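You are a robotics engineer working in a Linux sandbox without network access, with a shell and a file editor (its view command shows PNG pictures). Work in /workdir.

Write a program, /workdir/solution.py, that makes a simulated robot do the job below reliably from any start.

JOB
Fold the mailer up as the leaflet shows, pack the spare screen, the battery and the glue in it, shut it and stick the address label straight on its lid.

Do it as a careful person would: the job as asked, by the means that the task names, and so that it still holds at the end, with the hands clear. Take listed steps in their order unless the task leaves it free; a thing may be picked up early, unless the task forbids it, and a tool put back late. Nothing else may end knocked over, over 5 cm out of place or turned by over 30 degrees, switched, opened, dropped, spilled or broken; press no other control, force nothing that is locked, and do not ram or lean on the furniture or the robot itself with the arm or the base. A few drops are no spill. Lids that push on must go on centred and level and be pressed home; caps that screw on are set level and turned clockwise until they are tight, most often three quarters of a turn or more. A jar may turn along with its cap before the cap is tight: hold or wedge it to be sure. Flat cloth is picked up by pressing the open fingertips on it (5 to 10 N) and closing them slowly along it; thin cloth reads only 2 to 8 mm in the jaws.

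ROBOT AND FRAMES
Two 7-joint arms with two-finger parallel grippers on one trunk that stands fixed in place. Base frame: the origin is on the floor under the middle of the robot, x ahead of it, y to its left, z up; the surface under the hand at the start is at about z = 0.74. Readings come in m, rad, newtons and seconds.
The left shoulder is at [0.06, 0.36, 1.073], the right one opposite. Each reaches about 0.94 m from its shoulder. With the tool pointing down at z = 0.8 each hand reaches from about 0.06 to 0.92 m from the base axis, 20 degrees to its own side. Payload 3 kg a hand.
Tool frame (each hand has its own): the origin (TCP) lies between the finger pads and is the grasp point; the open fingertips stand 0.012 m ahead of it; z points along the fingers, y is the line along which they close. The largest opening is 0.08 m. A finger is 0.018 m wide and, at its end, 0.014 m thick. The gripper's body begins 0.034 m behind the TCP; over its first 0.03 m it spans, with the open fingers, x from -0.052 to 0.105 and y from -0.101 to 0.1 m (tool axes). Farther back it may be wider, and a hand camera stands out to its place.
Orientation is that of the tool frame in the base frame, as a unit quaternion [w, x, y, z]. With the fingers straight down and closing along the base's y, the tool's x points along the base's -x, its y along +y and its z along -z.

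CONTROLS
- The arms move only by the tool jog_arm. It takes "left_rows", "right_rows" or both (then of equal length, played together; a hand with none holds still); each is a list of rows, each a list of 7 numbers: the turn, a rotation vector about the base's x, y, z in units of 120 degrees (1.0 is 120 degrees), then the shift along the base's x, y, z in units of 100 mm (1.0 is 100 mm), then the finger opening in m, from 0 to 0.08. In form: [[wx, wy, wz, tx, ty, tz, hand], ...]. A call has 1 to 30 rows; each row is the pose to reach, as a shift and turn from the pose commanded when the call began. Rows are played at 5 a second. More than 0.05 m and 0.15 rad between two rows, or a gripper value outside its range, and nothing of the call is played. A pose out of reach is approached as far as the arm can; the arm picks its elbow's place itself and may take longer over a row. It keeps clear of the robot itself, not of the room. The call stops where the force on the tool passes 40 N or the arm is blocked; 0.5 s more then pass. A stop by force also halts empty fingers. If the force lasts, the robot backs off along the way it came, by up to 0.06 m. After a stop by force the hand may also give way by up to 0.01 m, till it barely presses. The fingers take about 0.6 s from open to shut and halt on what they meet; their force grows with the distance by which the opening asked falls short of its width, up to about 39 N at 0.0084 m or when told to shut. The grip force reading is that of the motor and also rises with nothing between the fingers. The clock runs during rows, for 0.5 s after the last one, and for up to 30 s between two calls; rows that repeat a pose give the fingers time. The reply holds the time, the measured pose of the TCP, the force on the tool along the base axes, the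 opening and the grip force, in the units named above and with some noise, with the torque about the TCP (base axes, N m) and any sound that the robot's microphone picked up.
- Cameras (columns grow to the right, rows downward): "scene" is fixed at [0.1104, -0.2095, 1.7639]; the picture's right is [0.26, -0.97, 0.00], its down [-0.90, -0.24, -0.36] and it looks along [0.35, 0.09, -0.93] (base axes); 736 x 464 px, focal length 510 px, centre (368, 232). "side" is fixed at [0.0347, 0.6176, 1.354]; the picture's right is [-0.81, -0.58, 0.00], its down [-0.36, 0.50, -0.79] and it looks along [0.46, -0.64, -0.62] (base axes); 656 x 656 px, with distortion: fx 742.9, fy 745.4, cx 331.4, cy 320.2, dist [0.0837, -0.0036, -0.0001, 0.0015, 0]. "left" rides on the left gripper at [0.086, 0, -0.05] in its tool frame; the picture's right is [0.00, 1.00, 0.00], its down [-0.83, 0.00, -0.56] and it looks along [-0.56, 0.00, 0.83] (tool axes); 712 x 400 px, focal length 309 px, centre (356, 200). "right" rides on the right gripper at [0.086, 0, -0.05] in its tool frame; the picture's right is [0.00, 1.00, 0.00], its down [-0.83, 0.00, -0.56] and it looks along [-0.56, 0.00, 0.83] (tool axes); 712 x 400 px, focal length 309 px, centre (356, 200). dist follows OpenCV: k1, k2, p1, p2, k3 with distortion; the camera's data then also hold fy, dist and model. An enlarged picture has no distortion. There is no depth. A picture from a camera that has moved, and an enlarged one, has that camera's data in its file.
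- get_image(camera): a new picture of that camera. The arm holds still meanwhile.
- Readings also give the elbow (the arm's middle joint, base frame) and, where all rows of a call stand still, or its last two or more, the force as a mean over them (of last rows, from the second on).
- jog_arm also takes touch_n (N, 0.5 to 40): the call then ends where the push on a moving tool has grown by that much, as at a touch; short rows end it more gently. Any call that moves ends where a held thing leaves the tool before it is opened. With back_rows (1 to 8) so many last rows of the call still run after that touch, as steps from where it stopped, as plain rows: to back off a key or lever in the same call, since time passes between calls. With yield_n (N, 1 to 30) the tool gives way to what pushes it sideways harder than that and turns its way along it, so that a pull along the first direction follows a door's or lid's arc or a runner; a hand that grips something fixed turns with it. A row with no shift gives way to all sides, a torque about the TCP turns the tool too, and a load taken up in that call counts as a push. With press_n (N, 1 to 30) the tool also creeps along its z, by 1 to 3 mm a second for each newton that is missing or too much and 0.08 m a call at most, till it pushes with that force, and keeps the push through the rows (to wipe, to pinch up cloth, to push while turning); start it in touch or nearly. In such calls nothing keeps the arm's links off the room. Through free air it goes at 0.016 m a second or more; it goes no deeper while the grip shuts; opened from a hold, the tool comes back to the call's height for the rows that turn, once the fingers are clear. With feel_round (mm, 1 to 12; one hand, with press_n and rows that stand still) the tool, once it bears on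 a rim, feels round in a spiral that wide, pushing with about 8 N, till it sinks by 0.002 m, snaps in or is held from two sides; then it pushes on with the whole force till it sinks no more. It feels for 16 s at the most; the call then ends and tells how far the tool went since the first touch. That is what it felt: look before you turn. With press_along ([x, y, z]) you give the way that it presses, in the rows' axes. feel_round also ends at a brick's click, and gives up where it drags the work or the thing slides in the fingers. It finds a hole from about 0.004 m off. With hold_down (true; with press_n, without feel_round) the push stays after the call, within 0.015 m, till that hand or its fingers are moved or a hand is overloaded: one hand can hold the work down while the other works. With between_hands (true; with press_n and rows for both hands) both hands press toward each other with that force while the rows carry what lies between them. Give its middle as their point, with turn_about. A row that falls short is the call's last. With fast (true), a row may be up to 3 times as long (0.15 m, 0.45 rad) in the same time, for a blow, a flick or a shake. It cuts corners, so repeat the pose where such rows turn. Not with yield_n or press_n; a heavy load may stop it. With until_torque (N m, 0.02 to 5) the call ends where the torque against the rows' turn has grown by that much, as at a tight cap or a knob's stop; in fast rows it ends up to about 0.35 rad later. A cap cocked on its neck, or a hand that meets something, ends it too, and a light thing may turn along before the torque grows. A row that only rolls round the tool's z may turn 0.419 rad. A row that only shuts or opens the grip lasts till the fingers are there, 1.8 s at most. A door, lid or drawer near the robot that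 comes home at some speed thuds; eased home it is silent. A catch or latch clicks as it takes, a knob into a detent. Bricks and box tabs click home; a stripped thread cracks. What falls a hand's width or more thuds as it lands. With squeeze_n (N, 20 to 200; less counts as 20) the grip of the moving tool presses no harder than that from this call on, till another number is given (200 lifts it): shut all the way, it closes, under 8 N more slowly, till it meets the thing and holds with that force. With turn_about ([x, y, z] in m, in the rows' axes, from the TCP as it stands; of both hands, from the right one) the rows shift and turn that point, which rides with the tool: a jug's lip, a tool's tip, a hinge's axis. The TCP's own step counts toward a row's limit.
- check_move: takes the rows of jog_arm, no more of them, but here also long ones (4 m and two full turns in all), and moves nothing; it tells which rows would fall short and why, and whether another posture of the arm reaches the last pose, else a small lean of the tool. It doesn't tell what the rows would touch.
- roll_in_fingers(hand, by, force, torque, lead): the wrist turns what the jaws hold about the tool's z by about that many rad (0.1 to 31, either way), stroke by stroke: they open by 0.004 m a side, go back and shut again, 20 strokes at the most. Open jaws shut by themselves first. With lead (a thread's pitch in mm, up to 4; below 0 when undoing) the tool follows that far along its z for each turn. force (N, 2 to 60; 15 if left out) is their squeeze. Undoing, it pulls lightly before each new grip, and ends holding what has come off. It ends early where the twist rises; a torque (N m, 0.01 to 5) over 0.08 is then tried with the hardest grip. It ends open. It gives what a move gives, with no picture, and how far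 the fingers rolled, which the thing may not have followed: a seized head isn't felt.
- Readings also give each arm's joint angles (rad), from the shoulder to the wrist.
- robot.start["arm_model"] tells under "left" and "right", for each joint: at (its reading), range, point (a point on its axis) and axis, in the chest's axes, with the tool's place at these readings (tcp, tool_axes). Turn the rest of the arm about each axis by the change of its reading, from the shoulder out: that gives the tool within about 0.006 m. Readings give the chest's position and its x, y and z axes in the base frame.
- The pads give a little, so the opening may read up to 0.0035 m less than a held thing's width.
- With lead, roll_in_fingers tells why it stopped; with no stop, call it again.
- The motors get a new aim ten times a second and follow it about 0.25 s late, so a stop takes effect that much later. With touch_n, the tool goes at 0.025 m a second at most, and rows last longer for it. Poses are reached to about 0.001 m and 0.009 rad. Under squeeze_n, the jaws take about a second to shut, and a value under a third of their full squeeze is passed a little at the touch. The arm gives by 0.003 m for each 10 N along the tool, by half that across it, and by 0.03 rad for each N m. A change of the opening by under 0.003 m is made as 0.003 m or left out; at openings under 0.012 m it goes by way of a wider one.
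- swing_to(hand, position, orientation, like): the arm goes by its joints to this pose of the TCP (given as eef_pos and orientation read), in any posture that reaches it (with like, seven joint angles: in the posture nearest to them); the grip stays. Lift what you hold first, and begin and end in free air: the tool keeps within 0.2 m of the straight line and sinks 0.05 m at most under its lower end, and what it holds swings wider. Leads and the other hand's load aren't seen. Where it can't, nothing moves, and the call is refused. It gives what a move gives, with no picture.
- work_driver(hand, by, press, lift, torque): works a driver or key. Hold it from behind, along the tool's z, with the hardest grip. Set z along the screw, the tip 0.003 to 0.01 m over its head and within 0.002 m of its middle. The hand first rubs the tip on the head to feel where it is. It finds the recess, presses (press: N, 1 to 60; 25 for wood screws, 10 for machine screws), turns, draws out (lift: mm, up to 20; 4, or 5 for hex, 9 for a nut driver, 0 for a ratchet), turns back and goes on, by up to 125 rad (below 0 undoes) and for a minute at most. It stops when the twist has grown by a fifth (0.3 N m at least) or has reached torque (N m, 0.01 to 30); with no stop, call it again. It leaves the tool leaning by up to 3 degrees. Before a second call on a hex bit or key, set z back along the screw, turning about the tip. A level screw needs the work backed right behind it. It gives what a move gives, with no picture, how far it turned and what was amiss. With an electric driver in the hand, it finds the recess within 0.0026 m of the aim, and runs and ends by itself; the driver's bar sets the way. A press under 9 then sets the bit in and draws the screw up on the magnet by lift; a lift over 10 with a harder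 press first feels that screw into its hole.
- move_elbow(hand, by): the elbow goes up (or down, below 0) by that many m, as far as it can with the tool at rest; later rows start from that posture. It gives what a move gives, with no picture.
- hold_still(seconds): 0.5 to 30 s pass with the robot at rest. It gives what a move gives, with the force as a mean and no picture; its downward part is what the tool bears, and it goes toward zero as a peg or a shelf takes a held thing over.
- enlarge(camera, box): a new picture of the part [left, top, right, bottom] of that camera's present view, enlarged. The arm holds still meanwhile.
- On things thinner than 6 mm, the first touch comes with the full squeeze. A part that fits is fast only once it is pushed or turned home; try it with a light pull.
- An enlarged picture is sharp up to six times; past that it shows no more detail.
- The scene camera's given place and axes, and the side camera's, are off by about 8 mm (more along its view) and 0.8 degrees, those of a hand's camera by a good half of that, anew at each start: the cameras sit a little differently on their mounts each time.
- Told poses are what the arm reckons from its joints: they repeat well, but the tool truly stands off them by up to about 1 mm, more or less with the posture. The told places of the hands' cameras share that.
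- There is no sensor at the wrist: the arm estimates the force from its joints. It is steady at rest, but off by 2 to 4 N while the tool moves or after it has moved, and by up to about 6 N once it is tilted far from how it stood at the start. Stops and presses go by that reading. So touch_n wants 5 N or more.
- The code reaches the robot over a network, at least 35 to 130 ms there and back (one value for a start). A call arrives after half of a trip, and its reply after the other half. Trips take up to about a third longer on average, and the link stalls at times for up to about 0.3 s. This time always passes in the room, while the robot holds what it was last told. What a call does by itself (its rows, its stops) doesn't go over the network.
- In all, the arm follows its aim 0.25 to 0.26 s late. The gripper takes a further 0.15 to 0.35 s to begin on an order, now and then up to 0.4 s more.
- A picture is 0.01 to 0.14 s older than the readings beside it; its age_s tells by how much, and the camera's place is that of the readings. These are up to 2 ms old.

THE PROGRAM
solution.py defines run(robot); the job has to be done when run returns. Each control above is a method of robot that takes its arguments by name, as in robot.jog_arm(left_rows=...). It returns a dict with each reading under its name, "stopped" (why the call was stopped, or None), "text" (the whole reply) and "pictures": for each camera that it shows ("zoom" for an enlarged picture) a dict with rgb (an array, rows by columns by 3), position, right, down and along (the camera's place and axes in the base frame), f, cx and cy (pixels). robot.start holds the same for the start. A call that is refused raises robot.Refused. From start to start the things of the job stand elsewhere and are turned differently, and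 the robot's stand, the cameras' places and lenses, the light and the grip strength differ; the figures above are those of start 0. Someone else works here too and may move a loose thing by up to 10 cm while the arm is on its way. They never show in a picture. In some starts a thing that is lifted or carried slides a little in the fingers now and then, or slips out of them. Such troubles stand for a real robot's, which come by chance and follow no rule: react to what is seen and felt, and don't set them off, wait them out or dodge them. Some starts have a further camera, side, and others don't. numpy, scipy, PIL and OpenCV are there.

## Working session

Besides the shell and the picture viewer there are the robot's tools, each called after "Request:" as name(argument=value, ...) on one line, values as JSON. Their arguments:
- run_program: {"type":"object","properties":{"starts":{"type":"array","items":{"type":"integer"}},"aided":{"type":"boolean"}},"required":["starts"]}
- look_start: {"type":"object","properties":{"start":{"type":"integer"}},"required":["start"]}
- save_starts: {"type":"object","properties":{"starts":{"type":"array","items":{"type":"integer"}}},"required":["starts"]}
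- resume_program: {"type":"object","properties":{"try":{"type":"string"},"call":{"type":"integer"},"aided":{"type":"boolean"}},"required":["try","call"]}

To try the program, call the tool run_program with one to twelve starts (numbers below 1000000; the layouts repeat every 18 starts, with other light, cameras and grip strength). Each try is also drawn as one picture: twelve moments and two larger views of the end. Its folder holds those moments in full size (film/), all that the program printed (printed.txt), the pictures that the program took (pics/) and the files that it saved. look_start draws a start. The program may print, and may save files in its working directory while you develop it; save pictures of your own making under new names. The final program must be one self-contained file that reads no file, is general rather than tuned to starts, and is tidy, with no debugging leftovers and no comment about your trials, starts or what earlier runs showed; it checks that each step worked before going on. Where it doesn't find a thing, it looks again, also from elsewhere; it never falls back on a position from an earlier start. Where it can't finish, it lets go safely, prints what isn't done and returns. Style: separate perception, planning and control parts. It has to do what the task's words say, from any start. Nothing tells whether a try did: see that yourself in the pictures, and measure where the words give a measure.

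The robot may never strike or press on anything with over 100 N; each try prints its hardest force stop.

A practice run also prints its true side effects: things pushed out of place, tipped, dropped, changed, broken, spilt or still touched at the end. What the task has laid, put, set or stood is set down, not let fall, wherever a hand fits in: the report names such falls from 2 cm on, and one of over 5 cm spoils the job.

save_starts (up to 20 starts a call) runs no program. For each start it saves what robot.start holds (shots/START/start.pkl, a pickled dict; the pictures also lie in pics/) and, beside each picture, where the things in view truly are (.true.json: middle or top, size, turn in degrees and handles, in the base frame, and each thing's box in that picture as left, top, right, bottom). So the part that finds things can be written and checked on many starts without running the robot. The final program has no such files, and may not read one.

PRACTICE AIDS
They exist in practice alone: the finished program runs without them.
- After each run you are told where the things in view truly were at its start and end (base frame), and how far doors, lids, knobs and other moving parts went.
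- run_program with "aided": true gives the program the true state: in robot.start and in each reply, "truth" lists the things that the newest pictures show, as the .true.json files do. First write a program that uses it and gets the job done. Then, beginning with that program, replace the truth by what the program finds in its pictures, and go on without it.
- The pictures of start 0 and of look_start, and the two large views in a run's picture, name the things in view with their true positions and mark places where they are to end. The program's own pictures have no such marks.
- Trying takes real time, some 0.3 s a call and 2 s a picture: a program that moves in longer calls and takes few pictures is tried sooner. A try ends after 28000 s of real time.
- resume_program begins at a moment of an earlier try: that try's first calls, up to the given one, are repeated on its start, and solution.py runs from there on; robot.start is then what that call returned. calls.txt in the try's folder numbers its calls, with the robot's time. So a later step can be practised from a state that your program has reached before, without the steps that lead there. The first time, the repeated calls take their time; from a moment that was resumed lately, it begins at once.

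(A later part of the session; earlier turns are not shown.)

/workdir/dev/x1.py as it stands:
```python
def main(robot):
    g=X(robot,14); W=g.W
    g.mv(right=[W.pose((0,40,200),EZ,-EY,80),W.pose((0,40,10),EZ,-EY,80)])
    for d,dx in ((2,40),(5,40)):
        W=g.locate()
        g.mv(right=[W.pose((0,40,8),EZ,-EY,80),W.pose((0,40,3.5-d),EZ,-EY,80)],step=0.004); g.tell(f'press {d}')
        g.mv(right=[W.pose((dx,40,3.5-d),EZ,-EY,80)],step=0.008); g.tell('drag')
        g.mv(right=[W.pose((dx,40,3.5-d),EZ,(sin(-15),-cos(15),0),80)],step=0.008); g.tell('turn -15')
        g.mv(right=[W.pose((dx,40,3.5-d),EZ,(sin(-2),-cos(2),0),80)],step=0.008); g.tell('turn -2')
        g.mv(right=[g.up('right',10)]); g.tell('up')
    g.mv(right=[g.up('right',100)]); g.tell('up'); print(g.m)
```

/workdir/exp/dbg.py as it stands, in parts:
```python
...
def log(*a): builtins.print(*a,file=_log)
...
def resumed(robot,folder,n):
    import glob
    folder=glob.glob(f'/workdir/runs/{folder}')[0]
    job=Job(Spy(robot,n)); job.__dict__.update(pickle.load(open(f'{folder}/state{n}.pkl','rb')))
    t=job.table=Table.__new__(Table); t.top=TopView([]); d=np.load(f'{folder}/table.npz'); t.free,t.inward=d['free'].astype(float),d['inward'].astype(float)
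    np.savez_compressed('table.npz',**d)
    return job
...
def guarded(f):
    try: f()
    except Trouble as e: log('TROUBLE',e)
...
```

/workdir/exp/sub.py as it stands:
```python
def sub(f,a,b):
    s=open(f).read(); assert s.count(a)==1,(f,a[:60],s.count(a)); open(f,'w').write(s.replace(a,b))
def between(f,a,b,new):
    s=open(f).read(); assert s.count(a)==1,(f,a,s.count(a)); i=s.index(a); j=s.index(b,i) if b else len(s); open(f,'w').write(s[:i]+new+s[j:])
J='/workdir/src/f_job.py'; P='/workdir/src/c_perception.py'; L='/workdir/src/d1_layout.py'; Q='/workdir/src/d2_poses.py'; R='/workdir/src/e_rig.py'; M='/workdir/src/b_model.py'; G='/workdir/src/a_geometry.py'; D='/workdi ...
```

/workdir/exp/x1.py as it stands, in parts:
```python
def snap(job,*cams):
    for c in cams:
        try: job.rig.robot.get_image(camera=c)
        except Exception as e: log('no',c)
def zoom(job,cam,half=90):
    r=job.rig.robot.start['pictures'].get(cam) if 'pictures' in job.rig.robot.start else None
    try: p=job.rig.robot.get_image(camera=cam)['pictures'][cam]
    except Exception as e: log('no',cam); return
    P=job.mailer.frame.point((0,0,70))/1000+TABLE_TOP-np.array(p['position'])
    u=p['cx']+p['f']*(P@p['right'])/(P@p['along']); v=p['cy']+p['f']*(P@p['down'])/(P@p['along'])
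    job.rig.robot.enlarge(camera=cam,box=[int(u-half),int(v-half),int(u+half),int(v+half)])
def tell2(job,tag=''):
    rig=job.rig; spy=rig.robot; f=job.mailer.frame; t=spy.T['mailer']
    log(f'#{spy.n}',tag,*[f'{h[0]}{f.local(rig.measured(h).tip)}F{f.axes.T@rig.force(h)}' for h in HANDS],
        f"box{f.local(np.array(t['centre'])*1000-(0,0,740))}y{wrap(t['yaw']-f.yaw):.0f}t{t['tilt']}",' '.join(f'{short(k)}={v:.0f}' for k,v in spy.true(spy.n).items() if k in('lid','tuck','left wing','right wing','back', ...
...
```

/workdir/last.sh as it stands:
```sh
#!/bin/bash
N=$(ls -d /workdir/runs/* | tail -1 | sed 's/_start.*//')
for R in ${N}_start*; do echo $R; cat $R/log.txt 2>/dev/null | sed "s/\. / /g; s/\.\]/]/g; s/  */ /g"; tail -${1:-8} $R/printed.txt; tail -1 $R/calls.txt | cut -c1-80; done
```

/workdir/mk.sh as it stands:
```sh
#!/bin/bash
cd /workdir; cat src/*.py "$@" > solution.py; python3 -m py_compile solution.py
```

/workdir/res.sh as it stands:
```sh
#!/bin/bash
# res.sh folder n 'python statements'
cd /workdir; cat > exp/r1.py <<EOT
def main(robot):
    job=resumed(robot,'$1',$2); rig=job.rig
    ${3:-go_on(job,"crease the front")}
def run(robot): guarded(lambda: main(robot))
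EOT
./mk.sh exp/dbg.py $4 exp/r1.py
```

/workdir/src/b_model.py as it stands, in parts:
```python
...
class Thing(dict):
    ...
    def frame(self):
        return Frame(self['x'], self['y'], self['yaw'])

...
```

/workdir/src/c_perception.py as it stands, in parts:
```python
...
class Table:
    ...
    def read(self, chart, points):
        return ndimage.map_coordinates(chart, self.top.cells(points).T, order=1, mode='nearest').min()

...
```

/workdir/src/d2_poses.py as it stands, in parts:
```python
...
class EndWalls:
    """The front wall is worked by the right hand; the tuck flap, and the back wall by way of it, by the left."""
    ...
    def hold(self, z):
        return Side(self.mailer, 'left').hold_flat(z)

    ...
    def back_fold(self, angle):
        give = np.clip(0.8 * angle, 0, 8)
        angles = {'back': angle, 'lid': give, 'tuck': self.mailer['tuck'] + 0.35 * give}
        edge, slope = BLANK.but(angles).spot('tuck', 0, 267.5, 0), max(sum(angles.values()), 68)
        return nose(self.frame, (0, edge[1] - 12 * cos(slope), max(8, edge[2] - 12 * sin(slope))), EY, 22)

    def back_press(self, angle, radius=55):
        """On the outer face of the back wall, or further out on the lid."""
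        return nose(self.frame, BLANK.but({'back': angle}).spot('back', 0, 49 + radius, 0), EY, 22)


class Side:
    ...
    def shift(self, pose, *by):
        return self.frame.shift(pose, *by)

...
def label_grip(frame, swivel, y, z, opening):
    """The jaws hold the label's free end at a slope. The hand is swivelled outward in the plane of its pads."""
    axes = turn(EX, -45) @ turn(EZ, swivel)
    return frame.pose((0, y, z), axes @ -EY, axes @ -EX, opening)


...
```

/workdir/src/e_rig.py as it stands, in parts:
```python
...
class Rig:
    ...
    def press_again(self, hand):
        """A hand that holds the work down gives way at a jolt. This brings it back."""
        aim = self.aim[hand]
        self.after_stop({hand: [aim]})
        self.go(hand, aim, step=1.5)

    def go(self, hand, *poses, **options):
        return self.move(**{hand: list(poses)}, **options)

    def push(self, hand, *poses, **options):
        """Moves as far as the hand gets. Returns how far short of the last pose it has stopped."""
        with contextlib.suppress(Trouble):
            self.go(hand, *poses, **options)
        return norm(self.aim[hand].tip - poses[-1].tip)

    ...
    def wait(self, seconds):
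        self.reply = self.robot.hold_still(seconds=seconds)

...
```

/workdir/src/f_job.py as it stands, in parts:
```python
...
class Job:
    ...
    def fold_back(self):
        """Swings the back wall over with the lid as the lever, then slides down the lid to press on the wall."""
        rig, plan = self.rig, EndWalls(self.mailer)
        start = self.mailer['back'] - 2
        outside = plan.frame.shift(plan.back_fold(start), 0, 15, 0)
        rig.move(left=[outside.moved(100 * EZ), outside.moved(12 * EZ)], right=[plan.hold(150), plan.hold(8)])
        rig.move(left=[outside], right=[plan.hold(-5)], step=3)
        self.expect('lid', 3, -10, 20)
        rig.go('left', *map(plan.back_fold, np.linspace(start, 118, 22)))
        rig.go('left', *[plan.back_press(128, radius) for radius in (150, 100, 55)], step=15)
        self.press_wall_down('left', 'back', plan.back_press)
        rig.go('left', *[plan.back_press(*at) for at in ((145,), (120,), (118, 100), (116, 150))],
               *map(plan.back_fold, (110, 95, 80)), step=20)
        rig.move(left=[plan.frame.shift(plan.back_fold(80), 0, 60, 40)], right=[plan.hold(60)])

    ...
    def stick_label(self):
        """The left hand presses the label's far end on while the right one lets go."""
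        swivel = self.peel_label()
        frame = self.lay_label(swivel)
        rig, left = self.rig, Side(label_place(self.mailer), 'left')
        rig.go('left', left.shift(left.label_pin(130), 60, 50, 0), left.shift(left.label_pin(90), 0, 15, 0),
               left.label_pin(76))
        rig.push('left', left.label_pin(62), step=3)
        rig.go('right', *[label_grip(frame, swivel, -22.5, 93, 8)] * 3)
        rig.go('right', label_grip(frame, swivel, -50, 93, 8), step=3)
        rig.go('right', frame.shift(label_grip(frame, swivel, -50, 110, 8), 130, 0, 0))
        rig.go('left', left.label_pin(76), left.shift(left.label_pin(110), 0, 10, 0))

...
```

View /workdir/runs/250_start144/pics/199_right.png

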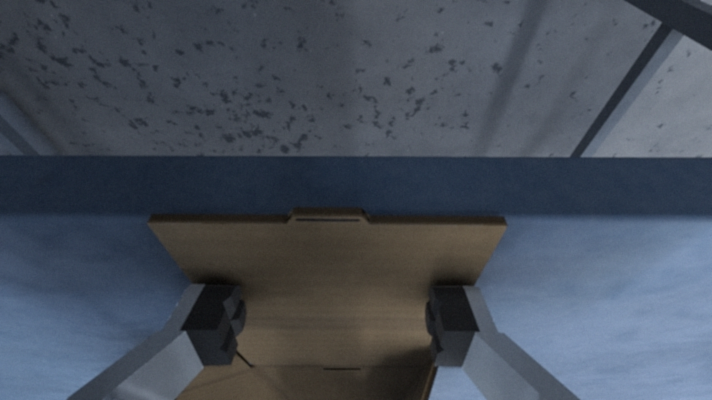

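```bash
cd /workdir; cat > exp/r1.py <<'EOT'
def main(robot):
    job=resumed(robot,'248_start144',157); rig=job.rig
    plan=EndWalls(job.mailer); rig.aim['left']=plan.back_fold(118); rig.aim['right']=plan.hold(-5)
    try: rig.go('left', *[plan.back_press(128, radius) for radius in (150, 100, 55)], step=15)
    finally:
        tell2(job,'slide'); log(rig.reply['text'][:600]); snap(job,'left'); tell2(job,'')
def run(robot): guarded(lambda: main(robot))
EOT
./mk.sh exp/dbg.py exp/x1.py exp/r1.py
```

```text
(no output)
```

Request:
resume_program(try="runs/248_start144", call=160, aided=true)

```text
start 144: the program ran to its end; ended at 278 s after 3 calls; force stops 0; side effects: order mailer back is still touched; order mailer left inner is still touched; picture: runs/251_start144/film.png
truly, at the start (base frame, m): mailer middle [0.383, -0.259, 0.741], turned -79.0 degrees; spare screen middle [0.617, 0.084, 0.748], turned 152.0 degrees; mailer inside top [0.387, -0.258, 0.743], turned -79.0 degrees; battery middle [0.368, 0.312, 0.748], turned -76.0 degrees; glue middle [0.512, 0.228, 0.749], turned -170.0 degrees; address label middle [0.559, -0.475, 0.815], turned -72.0 degrees; label feeder middle [0.598, -0.463, 0.777], turned -72.0 degrees; mailer right back ear middle [0.482, -0.348, 0.741], turned to 0.0 degrees (shut 90.0, open 0.0); mailer right wall top middle [0.413, -0.413, 0.741], turned to -0.0 degrees (shut 90.0, open 0.0); mailer right inner wall middle [0.419, -0.447, 0.741], turned to -0.0 degrees (shut 90.0, open 0.0); mailer right lid wing middle [0.56, -0.327, 0.741], turned to 0.0 degrees (shut 90.0, open 0.0); mailer right outer wall middle [0.406, -0.378, 0.741], turned to -0.0 degrees (shut 90.0, open 0.0); mailer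 back wall middle [0.463, -0.243, 0.741], turned to -0.0 degrees (shut 90.0, open 0.0); mailer right front ear middle [0.325, -0.378, 0.741], turned to -0.0 degrees (shut 90.0, open 0.0); mailer lid middle [0.542, -0.228, 0.741], turned to -0.0 degrees (shut 90.0, open 0.0); mailer left lid wing middle [0.522, -0.13, 0.741], turned to 0.0 degrees (shut 90.0, open 0.0)
truly, at the end (base frame, m): mailer middle [0.49, -0.033, 0.742], turned 0.0 degrees; spare screen middle [0.683, 0.3, 0.748], turned 180.0 degrees; mailer inside top [0.49, -0.029, 0.743], turned 0.0 degrees; battery middle [0.443, 0.46, 0.748], turned 0.0 degrees; glue middle [0.622, 0.439, 0.749], turned 180.0 degrees; address label middle [0.559, -0.475, 0.815], turned -72.0 degrees; mailer left inner wall middle [0.298, -0.032, 0.741], turned to 0.5 degrees (shut 90.0, open 0.0); mailer back wall middle [0.49, -0.004, 0.768], turned to 126.9 degrees (shut 90.0, open 0.0); mailer left wall top middle [0.333, -0.032, 0.741], turned to -0.6 degrees (shut 90.0, open 0.0); mailer lid middle [0.49, -0.052, 0.831], turned to 0.2 degrees (shut 90.0, open 0.0); mailer left outer wall middle [0.369, -0.033, 0.742], turned to -0.0 degrees (shut 90.0, open 0.0); mailer left back ear middle [0.384, -0.002, 0.766], turned to 0.2 degrees (shut 90.0, open 0.0); mailer right back ear middle [0.596, -0.004, 0.766], turned to 0.1 degrees (shut 90.0, open 0.0); mailer left front ear middle [0.383, -0.111, 0.751], turned to 0.1 degrees (shut 90.0, open 0.0); mailer left lid wing middle [0.389, -0.051, 0.831], turned to 0.3 degrees (shut 90.0, open 0.0); mailer front wall middle [0.489, -0.113, 0.751], turned to 17.1 degrees (shut 90.0, open 0.0)
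truly, parts that move: mailer right back ear turns from 90 (shut) to 0 (open) degrees: 0 at the start, 0 to 0.1 on the way, 0.1 at the end; mailer right wall top turns from 90 (shut) to 0 (open) degrees: -0 at the start, -0 to -0 on the way, -0 at the end; mailer right inner wall turns from 90 (shut) to 0 (open) degrees: -0 at the start, -0 to -0 on the way, -0 at the end; mailer right lid wing turns from 90 (shut) to 0 (open) degrees: 0 at the start, 0 to 0.1 on the way, 0.1 at the end; mailer right outer wall turns from 90 (shut) to 0 (open) degrees: -0 at the start, -0 to -0 on the way, -0 at the end; mailer back wall turns from 90 (shut) to 0 (open) degrees: -0 at the start, -0 to 126.9 on the way, 126.9 at the end; mailer right front ear turns from 90 (shut) to 0 (open) degrees: -0 at the start, -0 to -0 on the way, 0 at the end; mailer lid turns from 90 (shut) to 0 (open) degrees: -0 at the start, -0 to 9.3 on the way, 0.2 at the end
```

```bash
cd /workdir; ./last.sh 3 | cut -c1-460; ls runs/251_start144/pics
```

```text
/workdir/runs/251_start144
#159 slide l[-0 25 43]F[-1 1 2] r[-186 0 5]F[-3 -5 25] box[ 0 -0 1]y0t0 LID=0 Lwing=0 Rwing=0 B=127 
time_s: 278.1
left_eef_pos: [0.4895, -0.003, 0.7937]
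left_orientation: [0.135, 0.695, 0.693, -0.136]
left_contact_force: [-0.7, 1.3, 1.9]
left_wrist_torque: [-0.13, -0.06, 0.01]
left_opening: 0.0598
left_gripper_force: 0.7
left_joint angles: [0.506, 0.515, 0.216, 2.227, 0.873, 0.25, -1.726]
left_elbow: [0.2491, 0.2348, 1.3079]
right_eef_pos: [0.3009, -0.0317, 0.7565]
right_orientation: [0.129, 0.002, 0.992, 0.0]
right_contact_force: [-2.7, -4.7, 25.2]
right_wrist_torque: [-0.15, 0.02, -0.12]
right_opening: 0.0598
right_gripper_force: 0.0
right_joint angles: [-1.539, -0.482, 2.644, 2.71, 0.14, 
#160 l[-0 25 43]F[-1 1 2] r[-186 0 5]F[-3 -5 25] box[ 0 -0 2]y0t0 LID=0 Lwing=0 Rwing=0 B=127 
163 278.2 s get_image
197_left.json
197_left.png
```

```bash
cd /workdir; cat > exp/r1.py <<'EOT'
def main(robot):
    log(robot.start['text'][:1800])
    job=resumed(robot,'248_start144',157); rig=job.rig
    rig.wait(0.5); tell2(job,'after stop'); snap(job,'left','right'); zoom(job,'side',110); tell2(job,'')
def run(robot): guarded(lambda: main(robot))
EOT
./mk.sh exp/dbg.py exp/x1.py exp/r1.py
```

```text
(no output)
```

Request:
resume_program(try="runs/248_start144", call=161, aided=true)

```text
start 144: the program ran to its end; ended at 280 s after 6 calls; force stops 1, the hardest at 40 N; side effects: order mailer back is still touched; order mailer left inner is still touched; picture: runs/252_start144/film.png
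truly, at the start (base frame, m): mailer middle [0.383, -0.259, 0.741], turned -79.0 degrees; spare screen middle [0.617, 0.084, 0.748], turned 152.0 degrees; mailer inside top [0.387, -0.258, 0.743], turned -79.0 degrees; battery middle [0.368, 0.312, 0.748], turned -76.0 degrees; glue middle [0.512, 0.228, 0.749], turned -170.0 degrees; address label middle [0.559, -0.475, 0.815], turned -72.0 degrees; label feeder middle [0.598, -0.463, 0.777], turned -72.0 degrees; mailer right back ear middle [0.482, -0.348, 0.741], turned to 0.0 degrees (shut 90.0, open 0.0); mailer right wall top middle [0.413, -0.413, 0.741], turned to -0.0 degrees (shut 90.0, open 0.0); mailer right inner wall middle [0.419, -0.447, 0.741], turned to -0.0 degrees (shut 90.0, open 0.0); mailer right lid wing middle [0.56, -0.327, 0.741], turned to 0.0 degrees (shut 90.0, open 0.0); mailer right outer wall middle [0.406, -0.378, 0.741], turned to -0.0 degrees (shut 90.0, open 0.0); mailer back wall middle [0.463, -0.243, 0.741], turned to -0.0 degrees (shut 90.0, open 0.0); mailer right front ear middle [0.325, -0.378, 0.741], turned to -0.0 degrees (shut 90.0, open 0.0); mailer lid middle [0.542, -0.228, 0.741], turned to -0.0 degrees (shut 90.0, open 0.0); mailer left lid wing middle [0.522, -0.13, 0.741], turned to 0.0 degrees (shut 90.0, open 0.0)
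truly, at the end (base frame, m): mailer middle [0.49, -0.036, 0.741], turned 0.0 degrees; spare screen middle [0.683, 0.3, 0.748], turned 180.0 degrees; mailer inside top [0.49, -0.032, 0.743], turned 0.0 degrees; battery middle [0.443, 0.46, 0.748], turned 0.0 degrees; glue middle [0.622, 0.439, 0.749], turned 180.0 degrees; address label middle [0.559, -0.475, 0.815], turned -72.0 degrees; mailer left inner wall middle [0.298, -0.035, 0.741], turned to 0.3 degrees (shut 90.0, open 0.0); mailer back wall middle [0.49, -0.005, 0.768], turned to 124.5 degrees (shut 90.0, open 0.0); mailer left wall top middle [0.333, -0.035, 0.742], turned to -0.4 degrees (shut 90.0, open 0.0); mailer lid middle [0.49, -0.051, 0.834], turned to 0.5 degrees (shut 90.0, open 0.0); mailer left outer wall middle [0.369, -0.035, 0.742], turned to 0.0 degrees (shut 90.0, open 0.0); mailer left back ear middle [0.384, -0.004, 0.767], turned to 0.2 degrees (shut 90.0, open 0.0); mailer right back ear middle [0.597, -0.005, 0.767], turned to 0.1 degrees (shut 90.0, open 0.0); mailer right lid wing middle [0.591, -0.051, 0.833], turned to 0.1 degrees (shut 90.0, open 0.0); mailer left lid wing middle [0.389, -0.05, 0.833], turned to 0.3 degrees (shut 90.0, open 0.0); mailer left front ear middle [0.383, -0.114, 0.751], turned to 0.1 degrees (shut 90.0, open 0.0)
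truly, parts that move: mailer right back ear turns from 90 (shut) to 0 (open) degrees: 0 at the start, 0 to 0.1 on the way, 0.1 at the end; mailer right wall top turns from 90 (shut) to 0 (open) degrees: -0 at the start, -0 to -0 on the way, -0 at the end; mailer right inner wall turns from 90 (shut) to 0 (open) degrees: -0 at the start, -0 to -0 on the way, -0 at the end; mailer right lid wing turns from 90 (shut) to 0 (open) degrees: 0 at the start, 0 to 0.1 on the way, 0.1 at the end; mailer right outer wall turns from 90 (shut) to 0 (open) degrees: -0 at the start, -0 to -0 on the way, -0 at the end; mailer back wall turns from 90 (shut) to 0 (open) degrees: -0 at the start, -0 to 124.6 on the way, 124.5 at the end; mailer right front ear turns from 90 (shut) to 0 (open) degrees: -0 at the start, -0 to -0 on the way, 0 at the end; mailer lid turns from 90 (shut) to 0 (open) degrees: -0 at the start, -0 to 9.3 on the way, 0.5 at the end
```

```bash
cd /workdir; ./last.sh 3 | cut -c1-560; ls runs/252_start144/pics
```

```text
/workdir/runs/252_start144
time_s: 277.2
left_eef_pos: [0.4901, -0.0088, 0.8028]
left_orientation: [0.135, 0.695, 0.693, -0.136]
left_contact_force: [0.2, 0.1, -0.5]
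left_wrist_torque: [0.05, -0.15, 0.11]
left_opening: 0.0598
left_gripper_force: 1.1
left_joint angles: [0.531, 0.497, 0.197, 2.224, 0.85, 0.269, -1.688]
left_elbow: [0.2431, 0.234, 1.3119]
right_eef_pos: [0.3007, -0.0313, 0.757]
right_orientation: [0.13, 0.001, 0.992, 0.0]
right_contact_force: [-3.5, -0.9, 4.9]
right_wrist_torque: [0.07, -0.08, -0.16]
right_opening: 0.0598
right_gripper_force: 0.1
right_joint angles: [-1.532, -0.48, 2.639, 2.71, 0.14, -0.103, 1.03]
right_elbow: [0.0921, -0.148, 1.32]
left joints allow a turn about the tool's z of: [3.316, -4.014]
chest position: [-0.0001, 0.0, 1.0729]
chest axes: [[1.0, 0.0, 0.0], [0.0, 1.0, -0.0001], [0.0, 0.0001, 1.0]]
stops so far: 1, the hardest at 40 N
stopped in row 11 (left hand): the force on the tool passed its limit at 40 N (the readings are from after the stop); the commanded pose is now the measured one
#159 after stop l[ 0 19 52]F[ 1 1 -0] r[-186 1 5]F[-3 -1 4] box[ 0 -3 1]y0t0 B=124 LID=0 Rwing=0 Lwing=0 
#163 l[ 0 19 52]F[ 1 1 -0] r[-186 1 5]F[-3 -1 4] box[ 0 -3 1]y0t0 B=124 LID=0 Rwing=0 Lwing=0 
167 279.7 s enlarge
198_left.json
198_left.png
199_right.json
199_right.png
200_side.json
200_side.png
201_zoom.json
201_zoom.png
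```

```bash
cd /workdir; python3 - <<'EOT'
exec(open('/workdir/exp/sub.py').read())
sub(J,"""        start = self.mailer['back'] - 2
        outside = plan.frame.shift(plan.back_fold(start), 0, 15, 0)""","""        start = max(self.mailer['back'] - 25, -2)
        outside = plan.frame.shift(plan.back_fold(start), 0, 15, 0)""")
sub(J,"""        rig.go('left', *[plan.back_press(128, radius) for radius in (150, 100, 55)], step=15)
""","""        rig.go('left', *[plan.back_press(128, radius) for radius in (150, 100, 78)], step=15)
        if rig.push('left', plan.back_press(128), step=4) > 0.5:    # The fingertips may snag at the lid's crease.
            rig.press_again('right')
""")
EOT
./res.sh '248_start144' 173 'S=job.steps(); job.look(); [job.achieve(s) for s in S[2:4]]'
```

```text
(no output)
```

Request:
resume_program(try="runs/248_start144", call=173, aided=true)

```text
start 144: the program ran to its end; ended at 455 s after 71 calls; force stops 1, the hardest at 40 N; side effects: none; picture: runs/253_start144/film.png
truly, at the start (base frame, m): mailer middle [0.383, -0.259, 0.741], turned -79.0 degrees; spare screen middle [0.617, 0.084, 0.748], turned 152.0 degrees; mailer inside top [0.387, -0.258, 0.743], turned -79.0 degrees; battery middle [0.368, 0.312, 0.748], turned -76.0 degrees; glue middle [0.512, 0.228, 0.749], turned -170.0 degrees; address label middle [0.559, -0.475, 0.815], turned -72.0 degrees; label feeder middle [0.598, -0.463, 0.777], turned -72.0 degrees; mailer right back ear middle [0.482, -0.348, 0.741], turned to 0.0 degrees (shut 90.0, open 0.0); mailer right wall top middle [0.413, -0.413, 0.741], turned to -0.0 degrees (shut 90.0, open 0.0); mailer right inner wall middle [0.419, -0.447, 0.741], turned to -0.0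 degrees (shut 90.0, open 0.0); mailer right lid wing middle [0.56, -0.327, 0.741], turned to 0.0 degrees (shut 90.0, open 0.0); mailer right outer wall middle [0.406, -0.378, 0.741], turned to -0.0 degrees (shut 90.0, open 0.0); mailer back wall middle [0.463, -0.243, 0.741], turned to -0.0 degrees (shut 90.0, open 0.0); mailer right front ear middle [0.325, -0.378, 0.741], turned to -0.0 degrees (shut 90.0, open 0.0); mailer lid middle [0.542, -0.228, 0.741], turned to -0.0 degrees (shut 90.0, open 0.0); mailer left lid wing middle [0.522, -0.13, 0.741], turned to 0.0 degrees (shut 90.0, open 0.0)
truly, at the end (base frame, m): mailer middle [0.49, -0.028, 0.741], turned 0.0 degrees; spare screen middle [0.683, 0.3, 0.748], turned 180.0 degrees; mailer inside top [0.49, -0.024, 0.743], turned 0.0 degrees; battery middle [0.443, 0.46, 0.748], turned 0.0 degrees; glue middle [0.622, 0.439, 0.749], turned 180.0 degrees; mailer tuck flap middle [0.489, 0.008, 0.929], turned to 14.6 degrees (shut 90.0, open 0.0); mailer lid middle [0.489, 0.018, 0.854], turned to 1.5 degrees (shut 90.0, open 0.0); mailer left lid wing middle [0.389, 0.018, 0.853], turned to 0.3 degrees (shut 90.0, open 0.0); mailer front wall middle [0.49, -0.077, 0.774], turned to 89.8 degrees (shut 90.0, open 0.0); mailer left front ear middle [0.384, -0.084, 0.772], turned to -17.8 degrees (shut 90.0, open 0.0); mailer right lid wing middle [0.59, 0.018, 0.853], turned to 0.1 degrees (shut 90.0, open 0.0); mailer right front ear middle [0.595, -0.083, 0.772], turned to -17.8 degrees (shut 90.0, open 0.0); label feeder middle [0.598, -0.463, 0.777], turned -72.0 degrees; mailer back wall middle [0.489, 0.021, 0.774], turned to 90.8 degrees (shut 90.0, open 0.0); mailer left back ear middle [0.384, 0.028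, 0.773], turned to -21.0 degrees (shut 90.0, open 0.0); mailer right back ear middle [0.594, 0.029, 0.773], turned to -21.0 degrees (shut 90.0, open 0.0)
truly, parts that move: mailer right back ear turns from 90 (shut) to 0 (open) degrees: 0 at the start, -41.5 to 0.1 on the way, -21 at the end; mailer right wall top turns from 90 (shut) to 0 (open) degrees: -0 at the start, -0 to 0.2 on the way, 0.2 at the end; mailer right inner wall turns from 90 (shut) to 0 (open) degrees: -0 at the start, -0 to -0 on the way, -0 at the end; mailer right lid wing turns from 90 (shut) to 0 (open) degrees: 0 at the start, 0 to 0.1 on the way, 0.1 at the end; mailer right outer wall turns from 90 (shut) to 0 (open) degrees: -0 at the start, -0 to 0.2 on the way, 0 at the end; mailer back wall turns from 90 (shut) to 0 (open) degrees: -0 at the start, -0 to 151.4 on the way, 90.8 at the end; mailer right front ear turns from 90 (shut) to 0 (open) degrees: -0 at the start, -35.6 to -0 on the way, -17.8 at the end; mailer lid turns from 90 (shut) to 0 (open) degrees: -0 at the start, -0 to 9.3 on the way, 1.5 at the end
```

```bash
cd /workdir; ./last.sh 3 | cut -c1-260; grep -B12 -A6 "joint 5" runs/248_start136/log.txt | cut -c1-260; grep -n "def label_grip" -B22 -A22 src/d2_poses.py; grep -n "def plan_swivel" -B14 -A22 src/*.py | cut -c1-170
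```

```text
/workdir/runs/253_start144
#184 look 492,-86,-0 s0.95 err -0,0,-0 B=69(64) LID=-8(1) |F3
#184 carry_by_tuck
#203 look 489,-29,-0 s0.95 err 0,1,-0 B=69(64) LID=-10(1) |F2
#203 fold_back
#208 press_wall_down left back
#224 look 489,-30,-1 s0.94 err 0,0,-1 B=94(91) LID=-5(2) T=21(15) Lbe=-24(-21) Rbe=-23(-21) |F27
#224 fold_front
#227 press_wall_down right front
#243 look 490,-27,0 s0.92 err -0,1,0 F=95(90) LID=-6(2) T=22(15) Lfe=-19(-18) Rfe=-19(-18) |F26
243 454.6 s jog_arm
located #585 spare screen moved 0 err [10.  1. -0.]
#610 look 478,132,-91 s0.77 err 1,-1,0 Rwing=91(84) |F6 in 0.65,0.00,0.11
#610 pack battery
#640 look 478,132,-91 s0.78 err 1,-1,0 Rwing=91(84) |F4 in 0.16,0.57,0.11
#640 pack glue
#670 look 478,132,-91 s0.78 err 1,-1,0 Rwing=90(84) |F4 in 0.13,0.13,0.78
#670 shut_lid
#694 look 478,135,-91 s0.93 err 0,-1,-0 LID=87(92) T=89(88) |F15
#694 stick_label
#694 peel_label
laid [2. 1.] 1.9
laid [1. 0.] 0.4
  #730 ['right hand out of reach, approached as far as the arm can: row 6 (row 6: joint 5 at its end (1 is at the shoulder); short by 0.004 m and 0.017 rad)']
#730 withdraw
#742 look 482,143,-90 s0.73 err 1,-1,-0 LID=86(92) |F18 gap(20, 'hand/hand#727') lim(0.0, 'rq5#730')
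laid [-0. -1.] 1.2
#742 press_label
#761 look 484,141,-90 s0.73 err 0,-1,0 LID=85(92) |F5
laid [ 0. -1.] 1.3
265-
266-
267-def stow_pose(frame, name, opening, lift=0):
268-    floor, roll, pitch, offset = STOWAGE[name]
269-    axes, half = turn(EX, roll) @ turn(EY, pitch), vec(*ITEM_SIZES[name]) / 2
270-    middle = vec(0, 0, floor + 0.5 + lift + abs(axes[2]) @ half)
271-    return frame.pose(middle + axes @ vec(-offset, 0, half[2] - 7), axes[:, 2], -axes[:, 0], opening)
272-
273-
274-# The places of the fingertips along the label and over the table, and their opening. In the pinch, the lower pad
275-# follows the arc on which the label's free end bends up, so that it does not shove the label back.
276-LABEL_PINCH = ((-24, 71, 40), (-22.7, 79.2, 34), (-24.2, 84, 27), (-24.2, 88.1, 19), (-23.3, 90.2, 12), (-26.3, 87, 0))
277-LABEL_PEEL = ((-20, 100, 0), (-5, 120, 0), (10, 140, 0), (15, 150, 0))
278-LABEL_LAYING = ((-12, 145, 0), (-10, 124, 0), (-15, 108, 0), (-22.5, 93, 0))
279-LID_TOP = 67.5
280-
281-
282-def label_place(mailer):
283-    """Where the leaflet shows the label: across the lid, a little to the right of its middle."""
284-    return mailer.moved(mailer.frame.axes @ (22, 1.5, 0))
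285-
286-
287:def label_grip(frame, swivel, y, z, opening):
288-    """The jaws hold the label's free end at a slope. The hand is swivelled outward in the plane of its pads."""
289-    axes = turn(EX, -45) @ turn(EZ, swivel)
290-    return frame.pose((0, y, z), axes @ -EY, axes @ -EX, opening)
291-
292-
293-def off_plane(pose):
294-    """The angle by which the right hand points to the left of its arm's plane."""
295-    x, y, _ = wrist('right', pose)
296-    return np.degrees(np.arcsin(unit((-y, x, 0)) @ pose.axes[:, 2])) - 5
297-
298-
299-def leaning_posture(pose):
300-    """For the right hand to point away from the robot, its forearm has to be rolled one way or the other."""
301-    return (0.0, 0.2, -0.1, 2.4, 2.0, 0.7, -0.7) if off_plane(pose) > 0 else (0.0, 0.4, 0.7, 2.4, -2.0, 0.7, -2.2)
302-
303-
304-def plan_swivel(feeder, place):
305-    """A swivel that keeps the wrist away from the shoulder, and the forearm's roll away from its ends."""
306-    def strain(frame, swivel, way):
307-        poses = [label_grip(frame, swivel, *at) for at in way]
308-        return max(max(0, 10 - reach_margin('right', pose)) + max(0, 22 - abs(off_plane(pose))) for pose in poses)
309-
src/d2_poses.py-290-    return frame.pose((0, y, z), axes @ -EY, axes @ -EX, opening)
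src/d2_poses.py-291-
src/d2_poses.py-292-
src/d2_poses.py-293-def off_plane(pose):
src/d2_poses.py-294-    """The angle by which the right hand points to the left of its arm's plane."""
src/d2_poses.py-295-    x, y, _ = wrist('right', pose)
src/d2_poses.py-296-    return np.degrees(np.arcsin(unit((-y, x, 0)) @ pose.axes[:, 2])) - 5
src/d2_poses.py-297-
src/d2_poses.py-298-
src/d2_poses.py-299-def leaning_posture(pose):
src/d2_poses.py-300-    """For the right hand to point away from the robot, its forearm has to be rolled one way or the other."""
src/d2_poses.py-301-    return (0.0, 0.2, -0.1, 2.4, 2.0, 0.7, -0.7) if off_plane(pose) > 0 else (0.0, 0.4, 0.7, 2.4, -2.0, 0.7, -2.2)
src/d2_poses.py-302-
src/d2_poses.py-303-
src/d2_poses.py:304:def plan_swivel(feeder, place):
src/d2_poses.py-305-    """A swivel that keeps the wrist away from the shoulder, and the forearm's roll away from its ends."""
src/d2_poses.py-306-    def strain(frame, swivel, way):
src/d2_poses.py-307-        poses = [label_grip(frame, swivel, *at) for at in way]
src/d2_poses.py-308-        return max(max(0, 10 - reach_margin('right', pose)) + max(0, 22 - abs(off_plane(pose))) for pose in poses)
src/d2_poses.py-309-
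src/d2_poses.py-310-    return min(range(-15, 56, 5), key=lambda swivel: (
src/d2_poses.py-311-        strain(feeder, swivel, LABEL_PINCH) + strain(place, swivel, LABEL_LAYING) + abs(swivel - 10) / 6))
src/d2_poses.py-312-
src/d2_poses.py-313-
src/d2_poses.py-314-def corrected(used, wanted, seen):
src/d2_poses.py-315-    """Working in the frame `used` has put a thing where it is `seen`. In this frame it will come where it is wanted."""
src/d2_poses.py-316-    return Frame(*wanted.point(seen.local(used.origin))[:2], used.yaw + wrap(wanted.yaw - seen.yaw))
```

```bash
cd /workdir; python3 - <<'EOT'
exec(open('/workdir/exp/sub.py').read())
sub(J,"""        rig.go('right', frame.shift(label_grip(frame, swivel, -50, 110, 8), 130, 0, 0))""","""        rig.push('right', frame.shift(label_grip(frame, swivel, -50, 110, 8), 130, 0, 0))""")
EOT
cat exp/ends.py; python3 exp/ends.py 248
```

```text
import sys,glob,os,numpy as np,cv2
from PIL import Image
# for each try of a run: the look before the lid is shut, and the last look
run=sys.argv[1]; ims=[]
for F in sorted(glob.glob(f'/workdir/runs/{run}_start*'),key=lambda f:int(f.split('start')[-1])):
    fs=[f for f in sorted(glob.glob(F+'/pics/*_right.png'),key=lambda f:int(os.path.basename(f).split('_')[0]))]
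    row=[]
    for f in (fs[-10],fs[-1]):
        im=np.array(Image.open(f).convert('RGB'))[20:330,170:540]; row.append(im)
    im=np.ascontiguousarray(np.hstack(row)); cv2.putText(im,F.split('start')[-1],(5,25),0,0.9,(255,255,0),2); ims.append(im)
ims+= [ims[0]*0]*(len(ims)%2)
Image.fromarray(np.vstack([np.hstack(ims[i:i+2]) for i in range(0,len(ims),2)])).save('/tmp/m.png')
```

View /tmp/m.png

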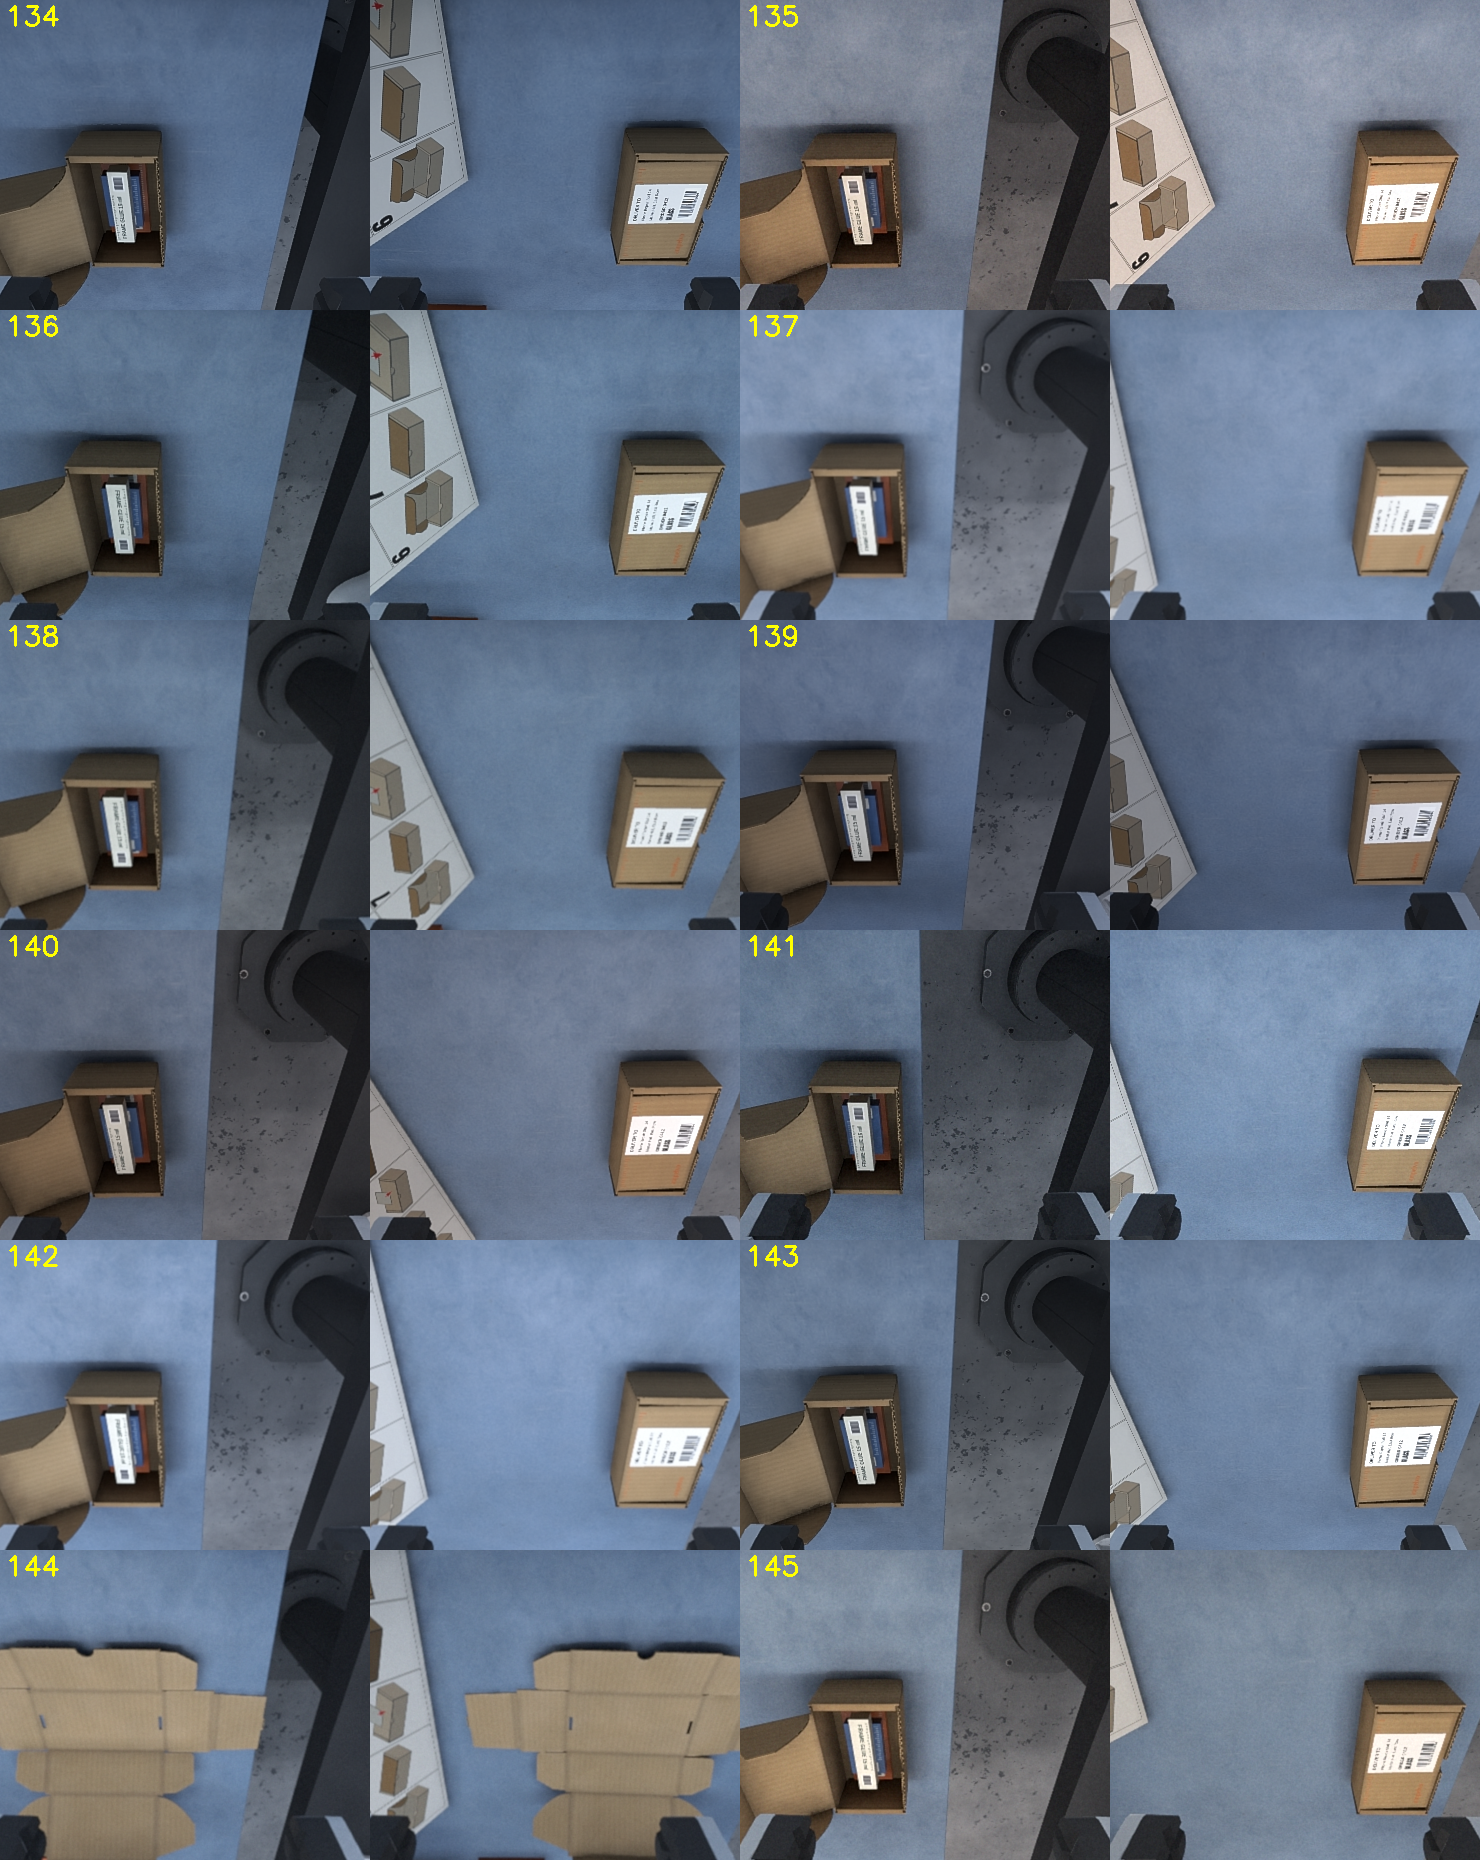

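View /workdir/runs/248_start134/film.png

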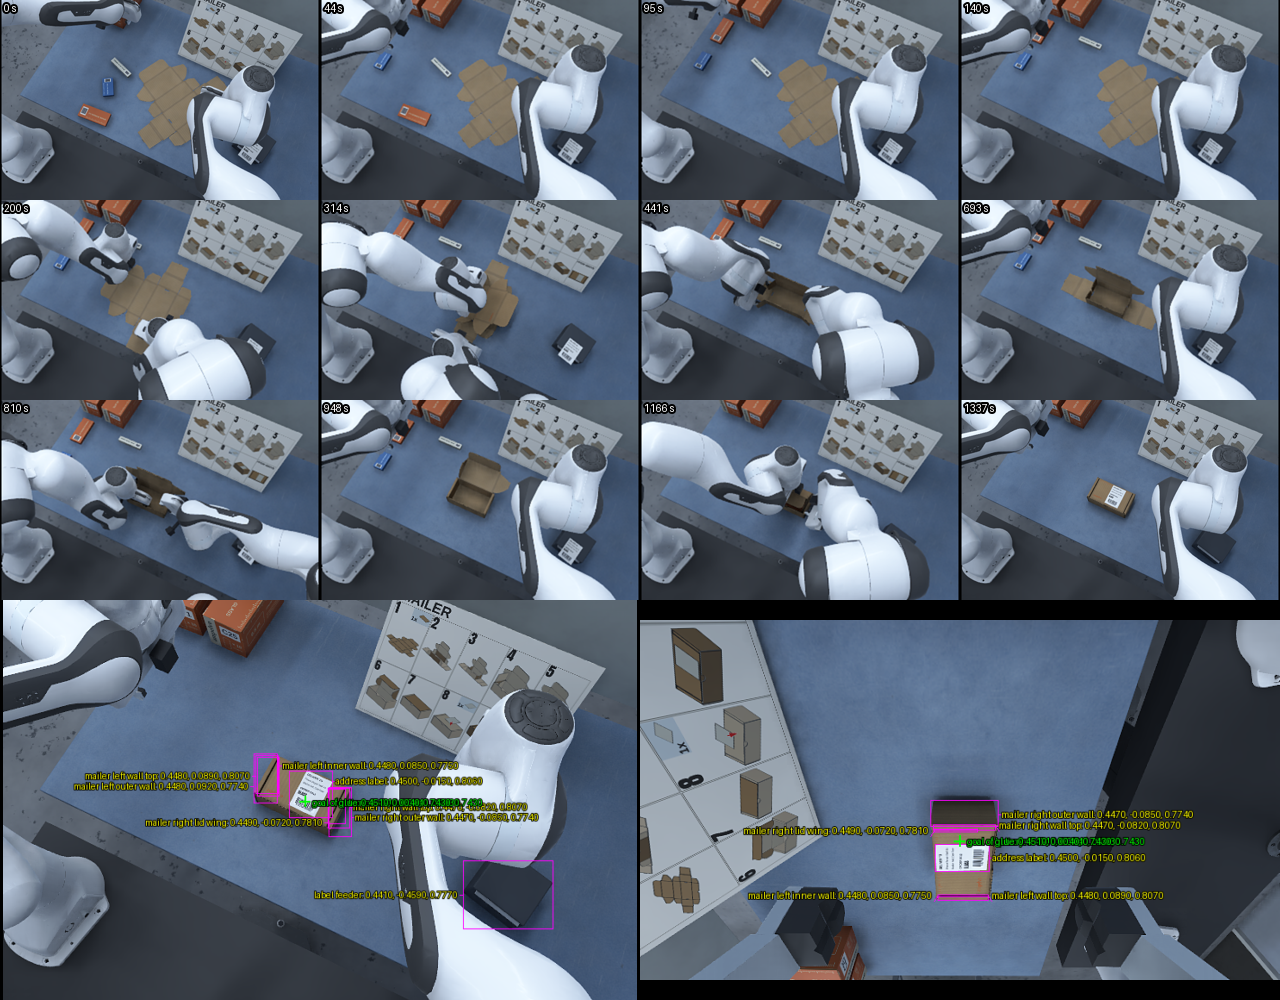

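```bash
cd /workdir; ./mk.sh exp/dbg.py
```

```text
(no output)
```

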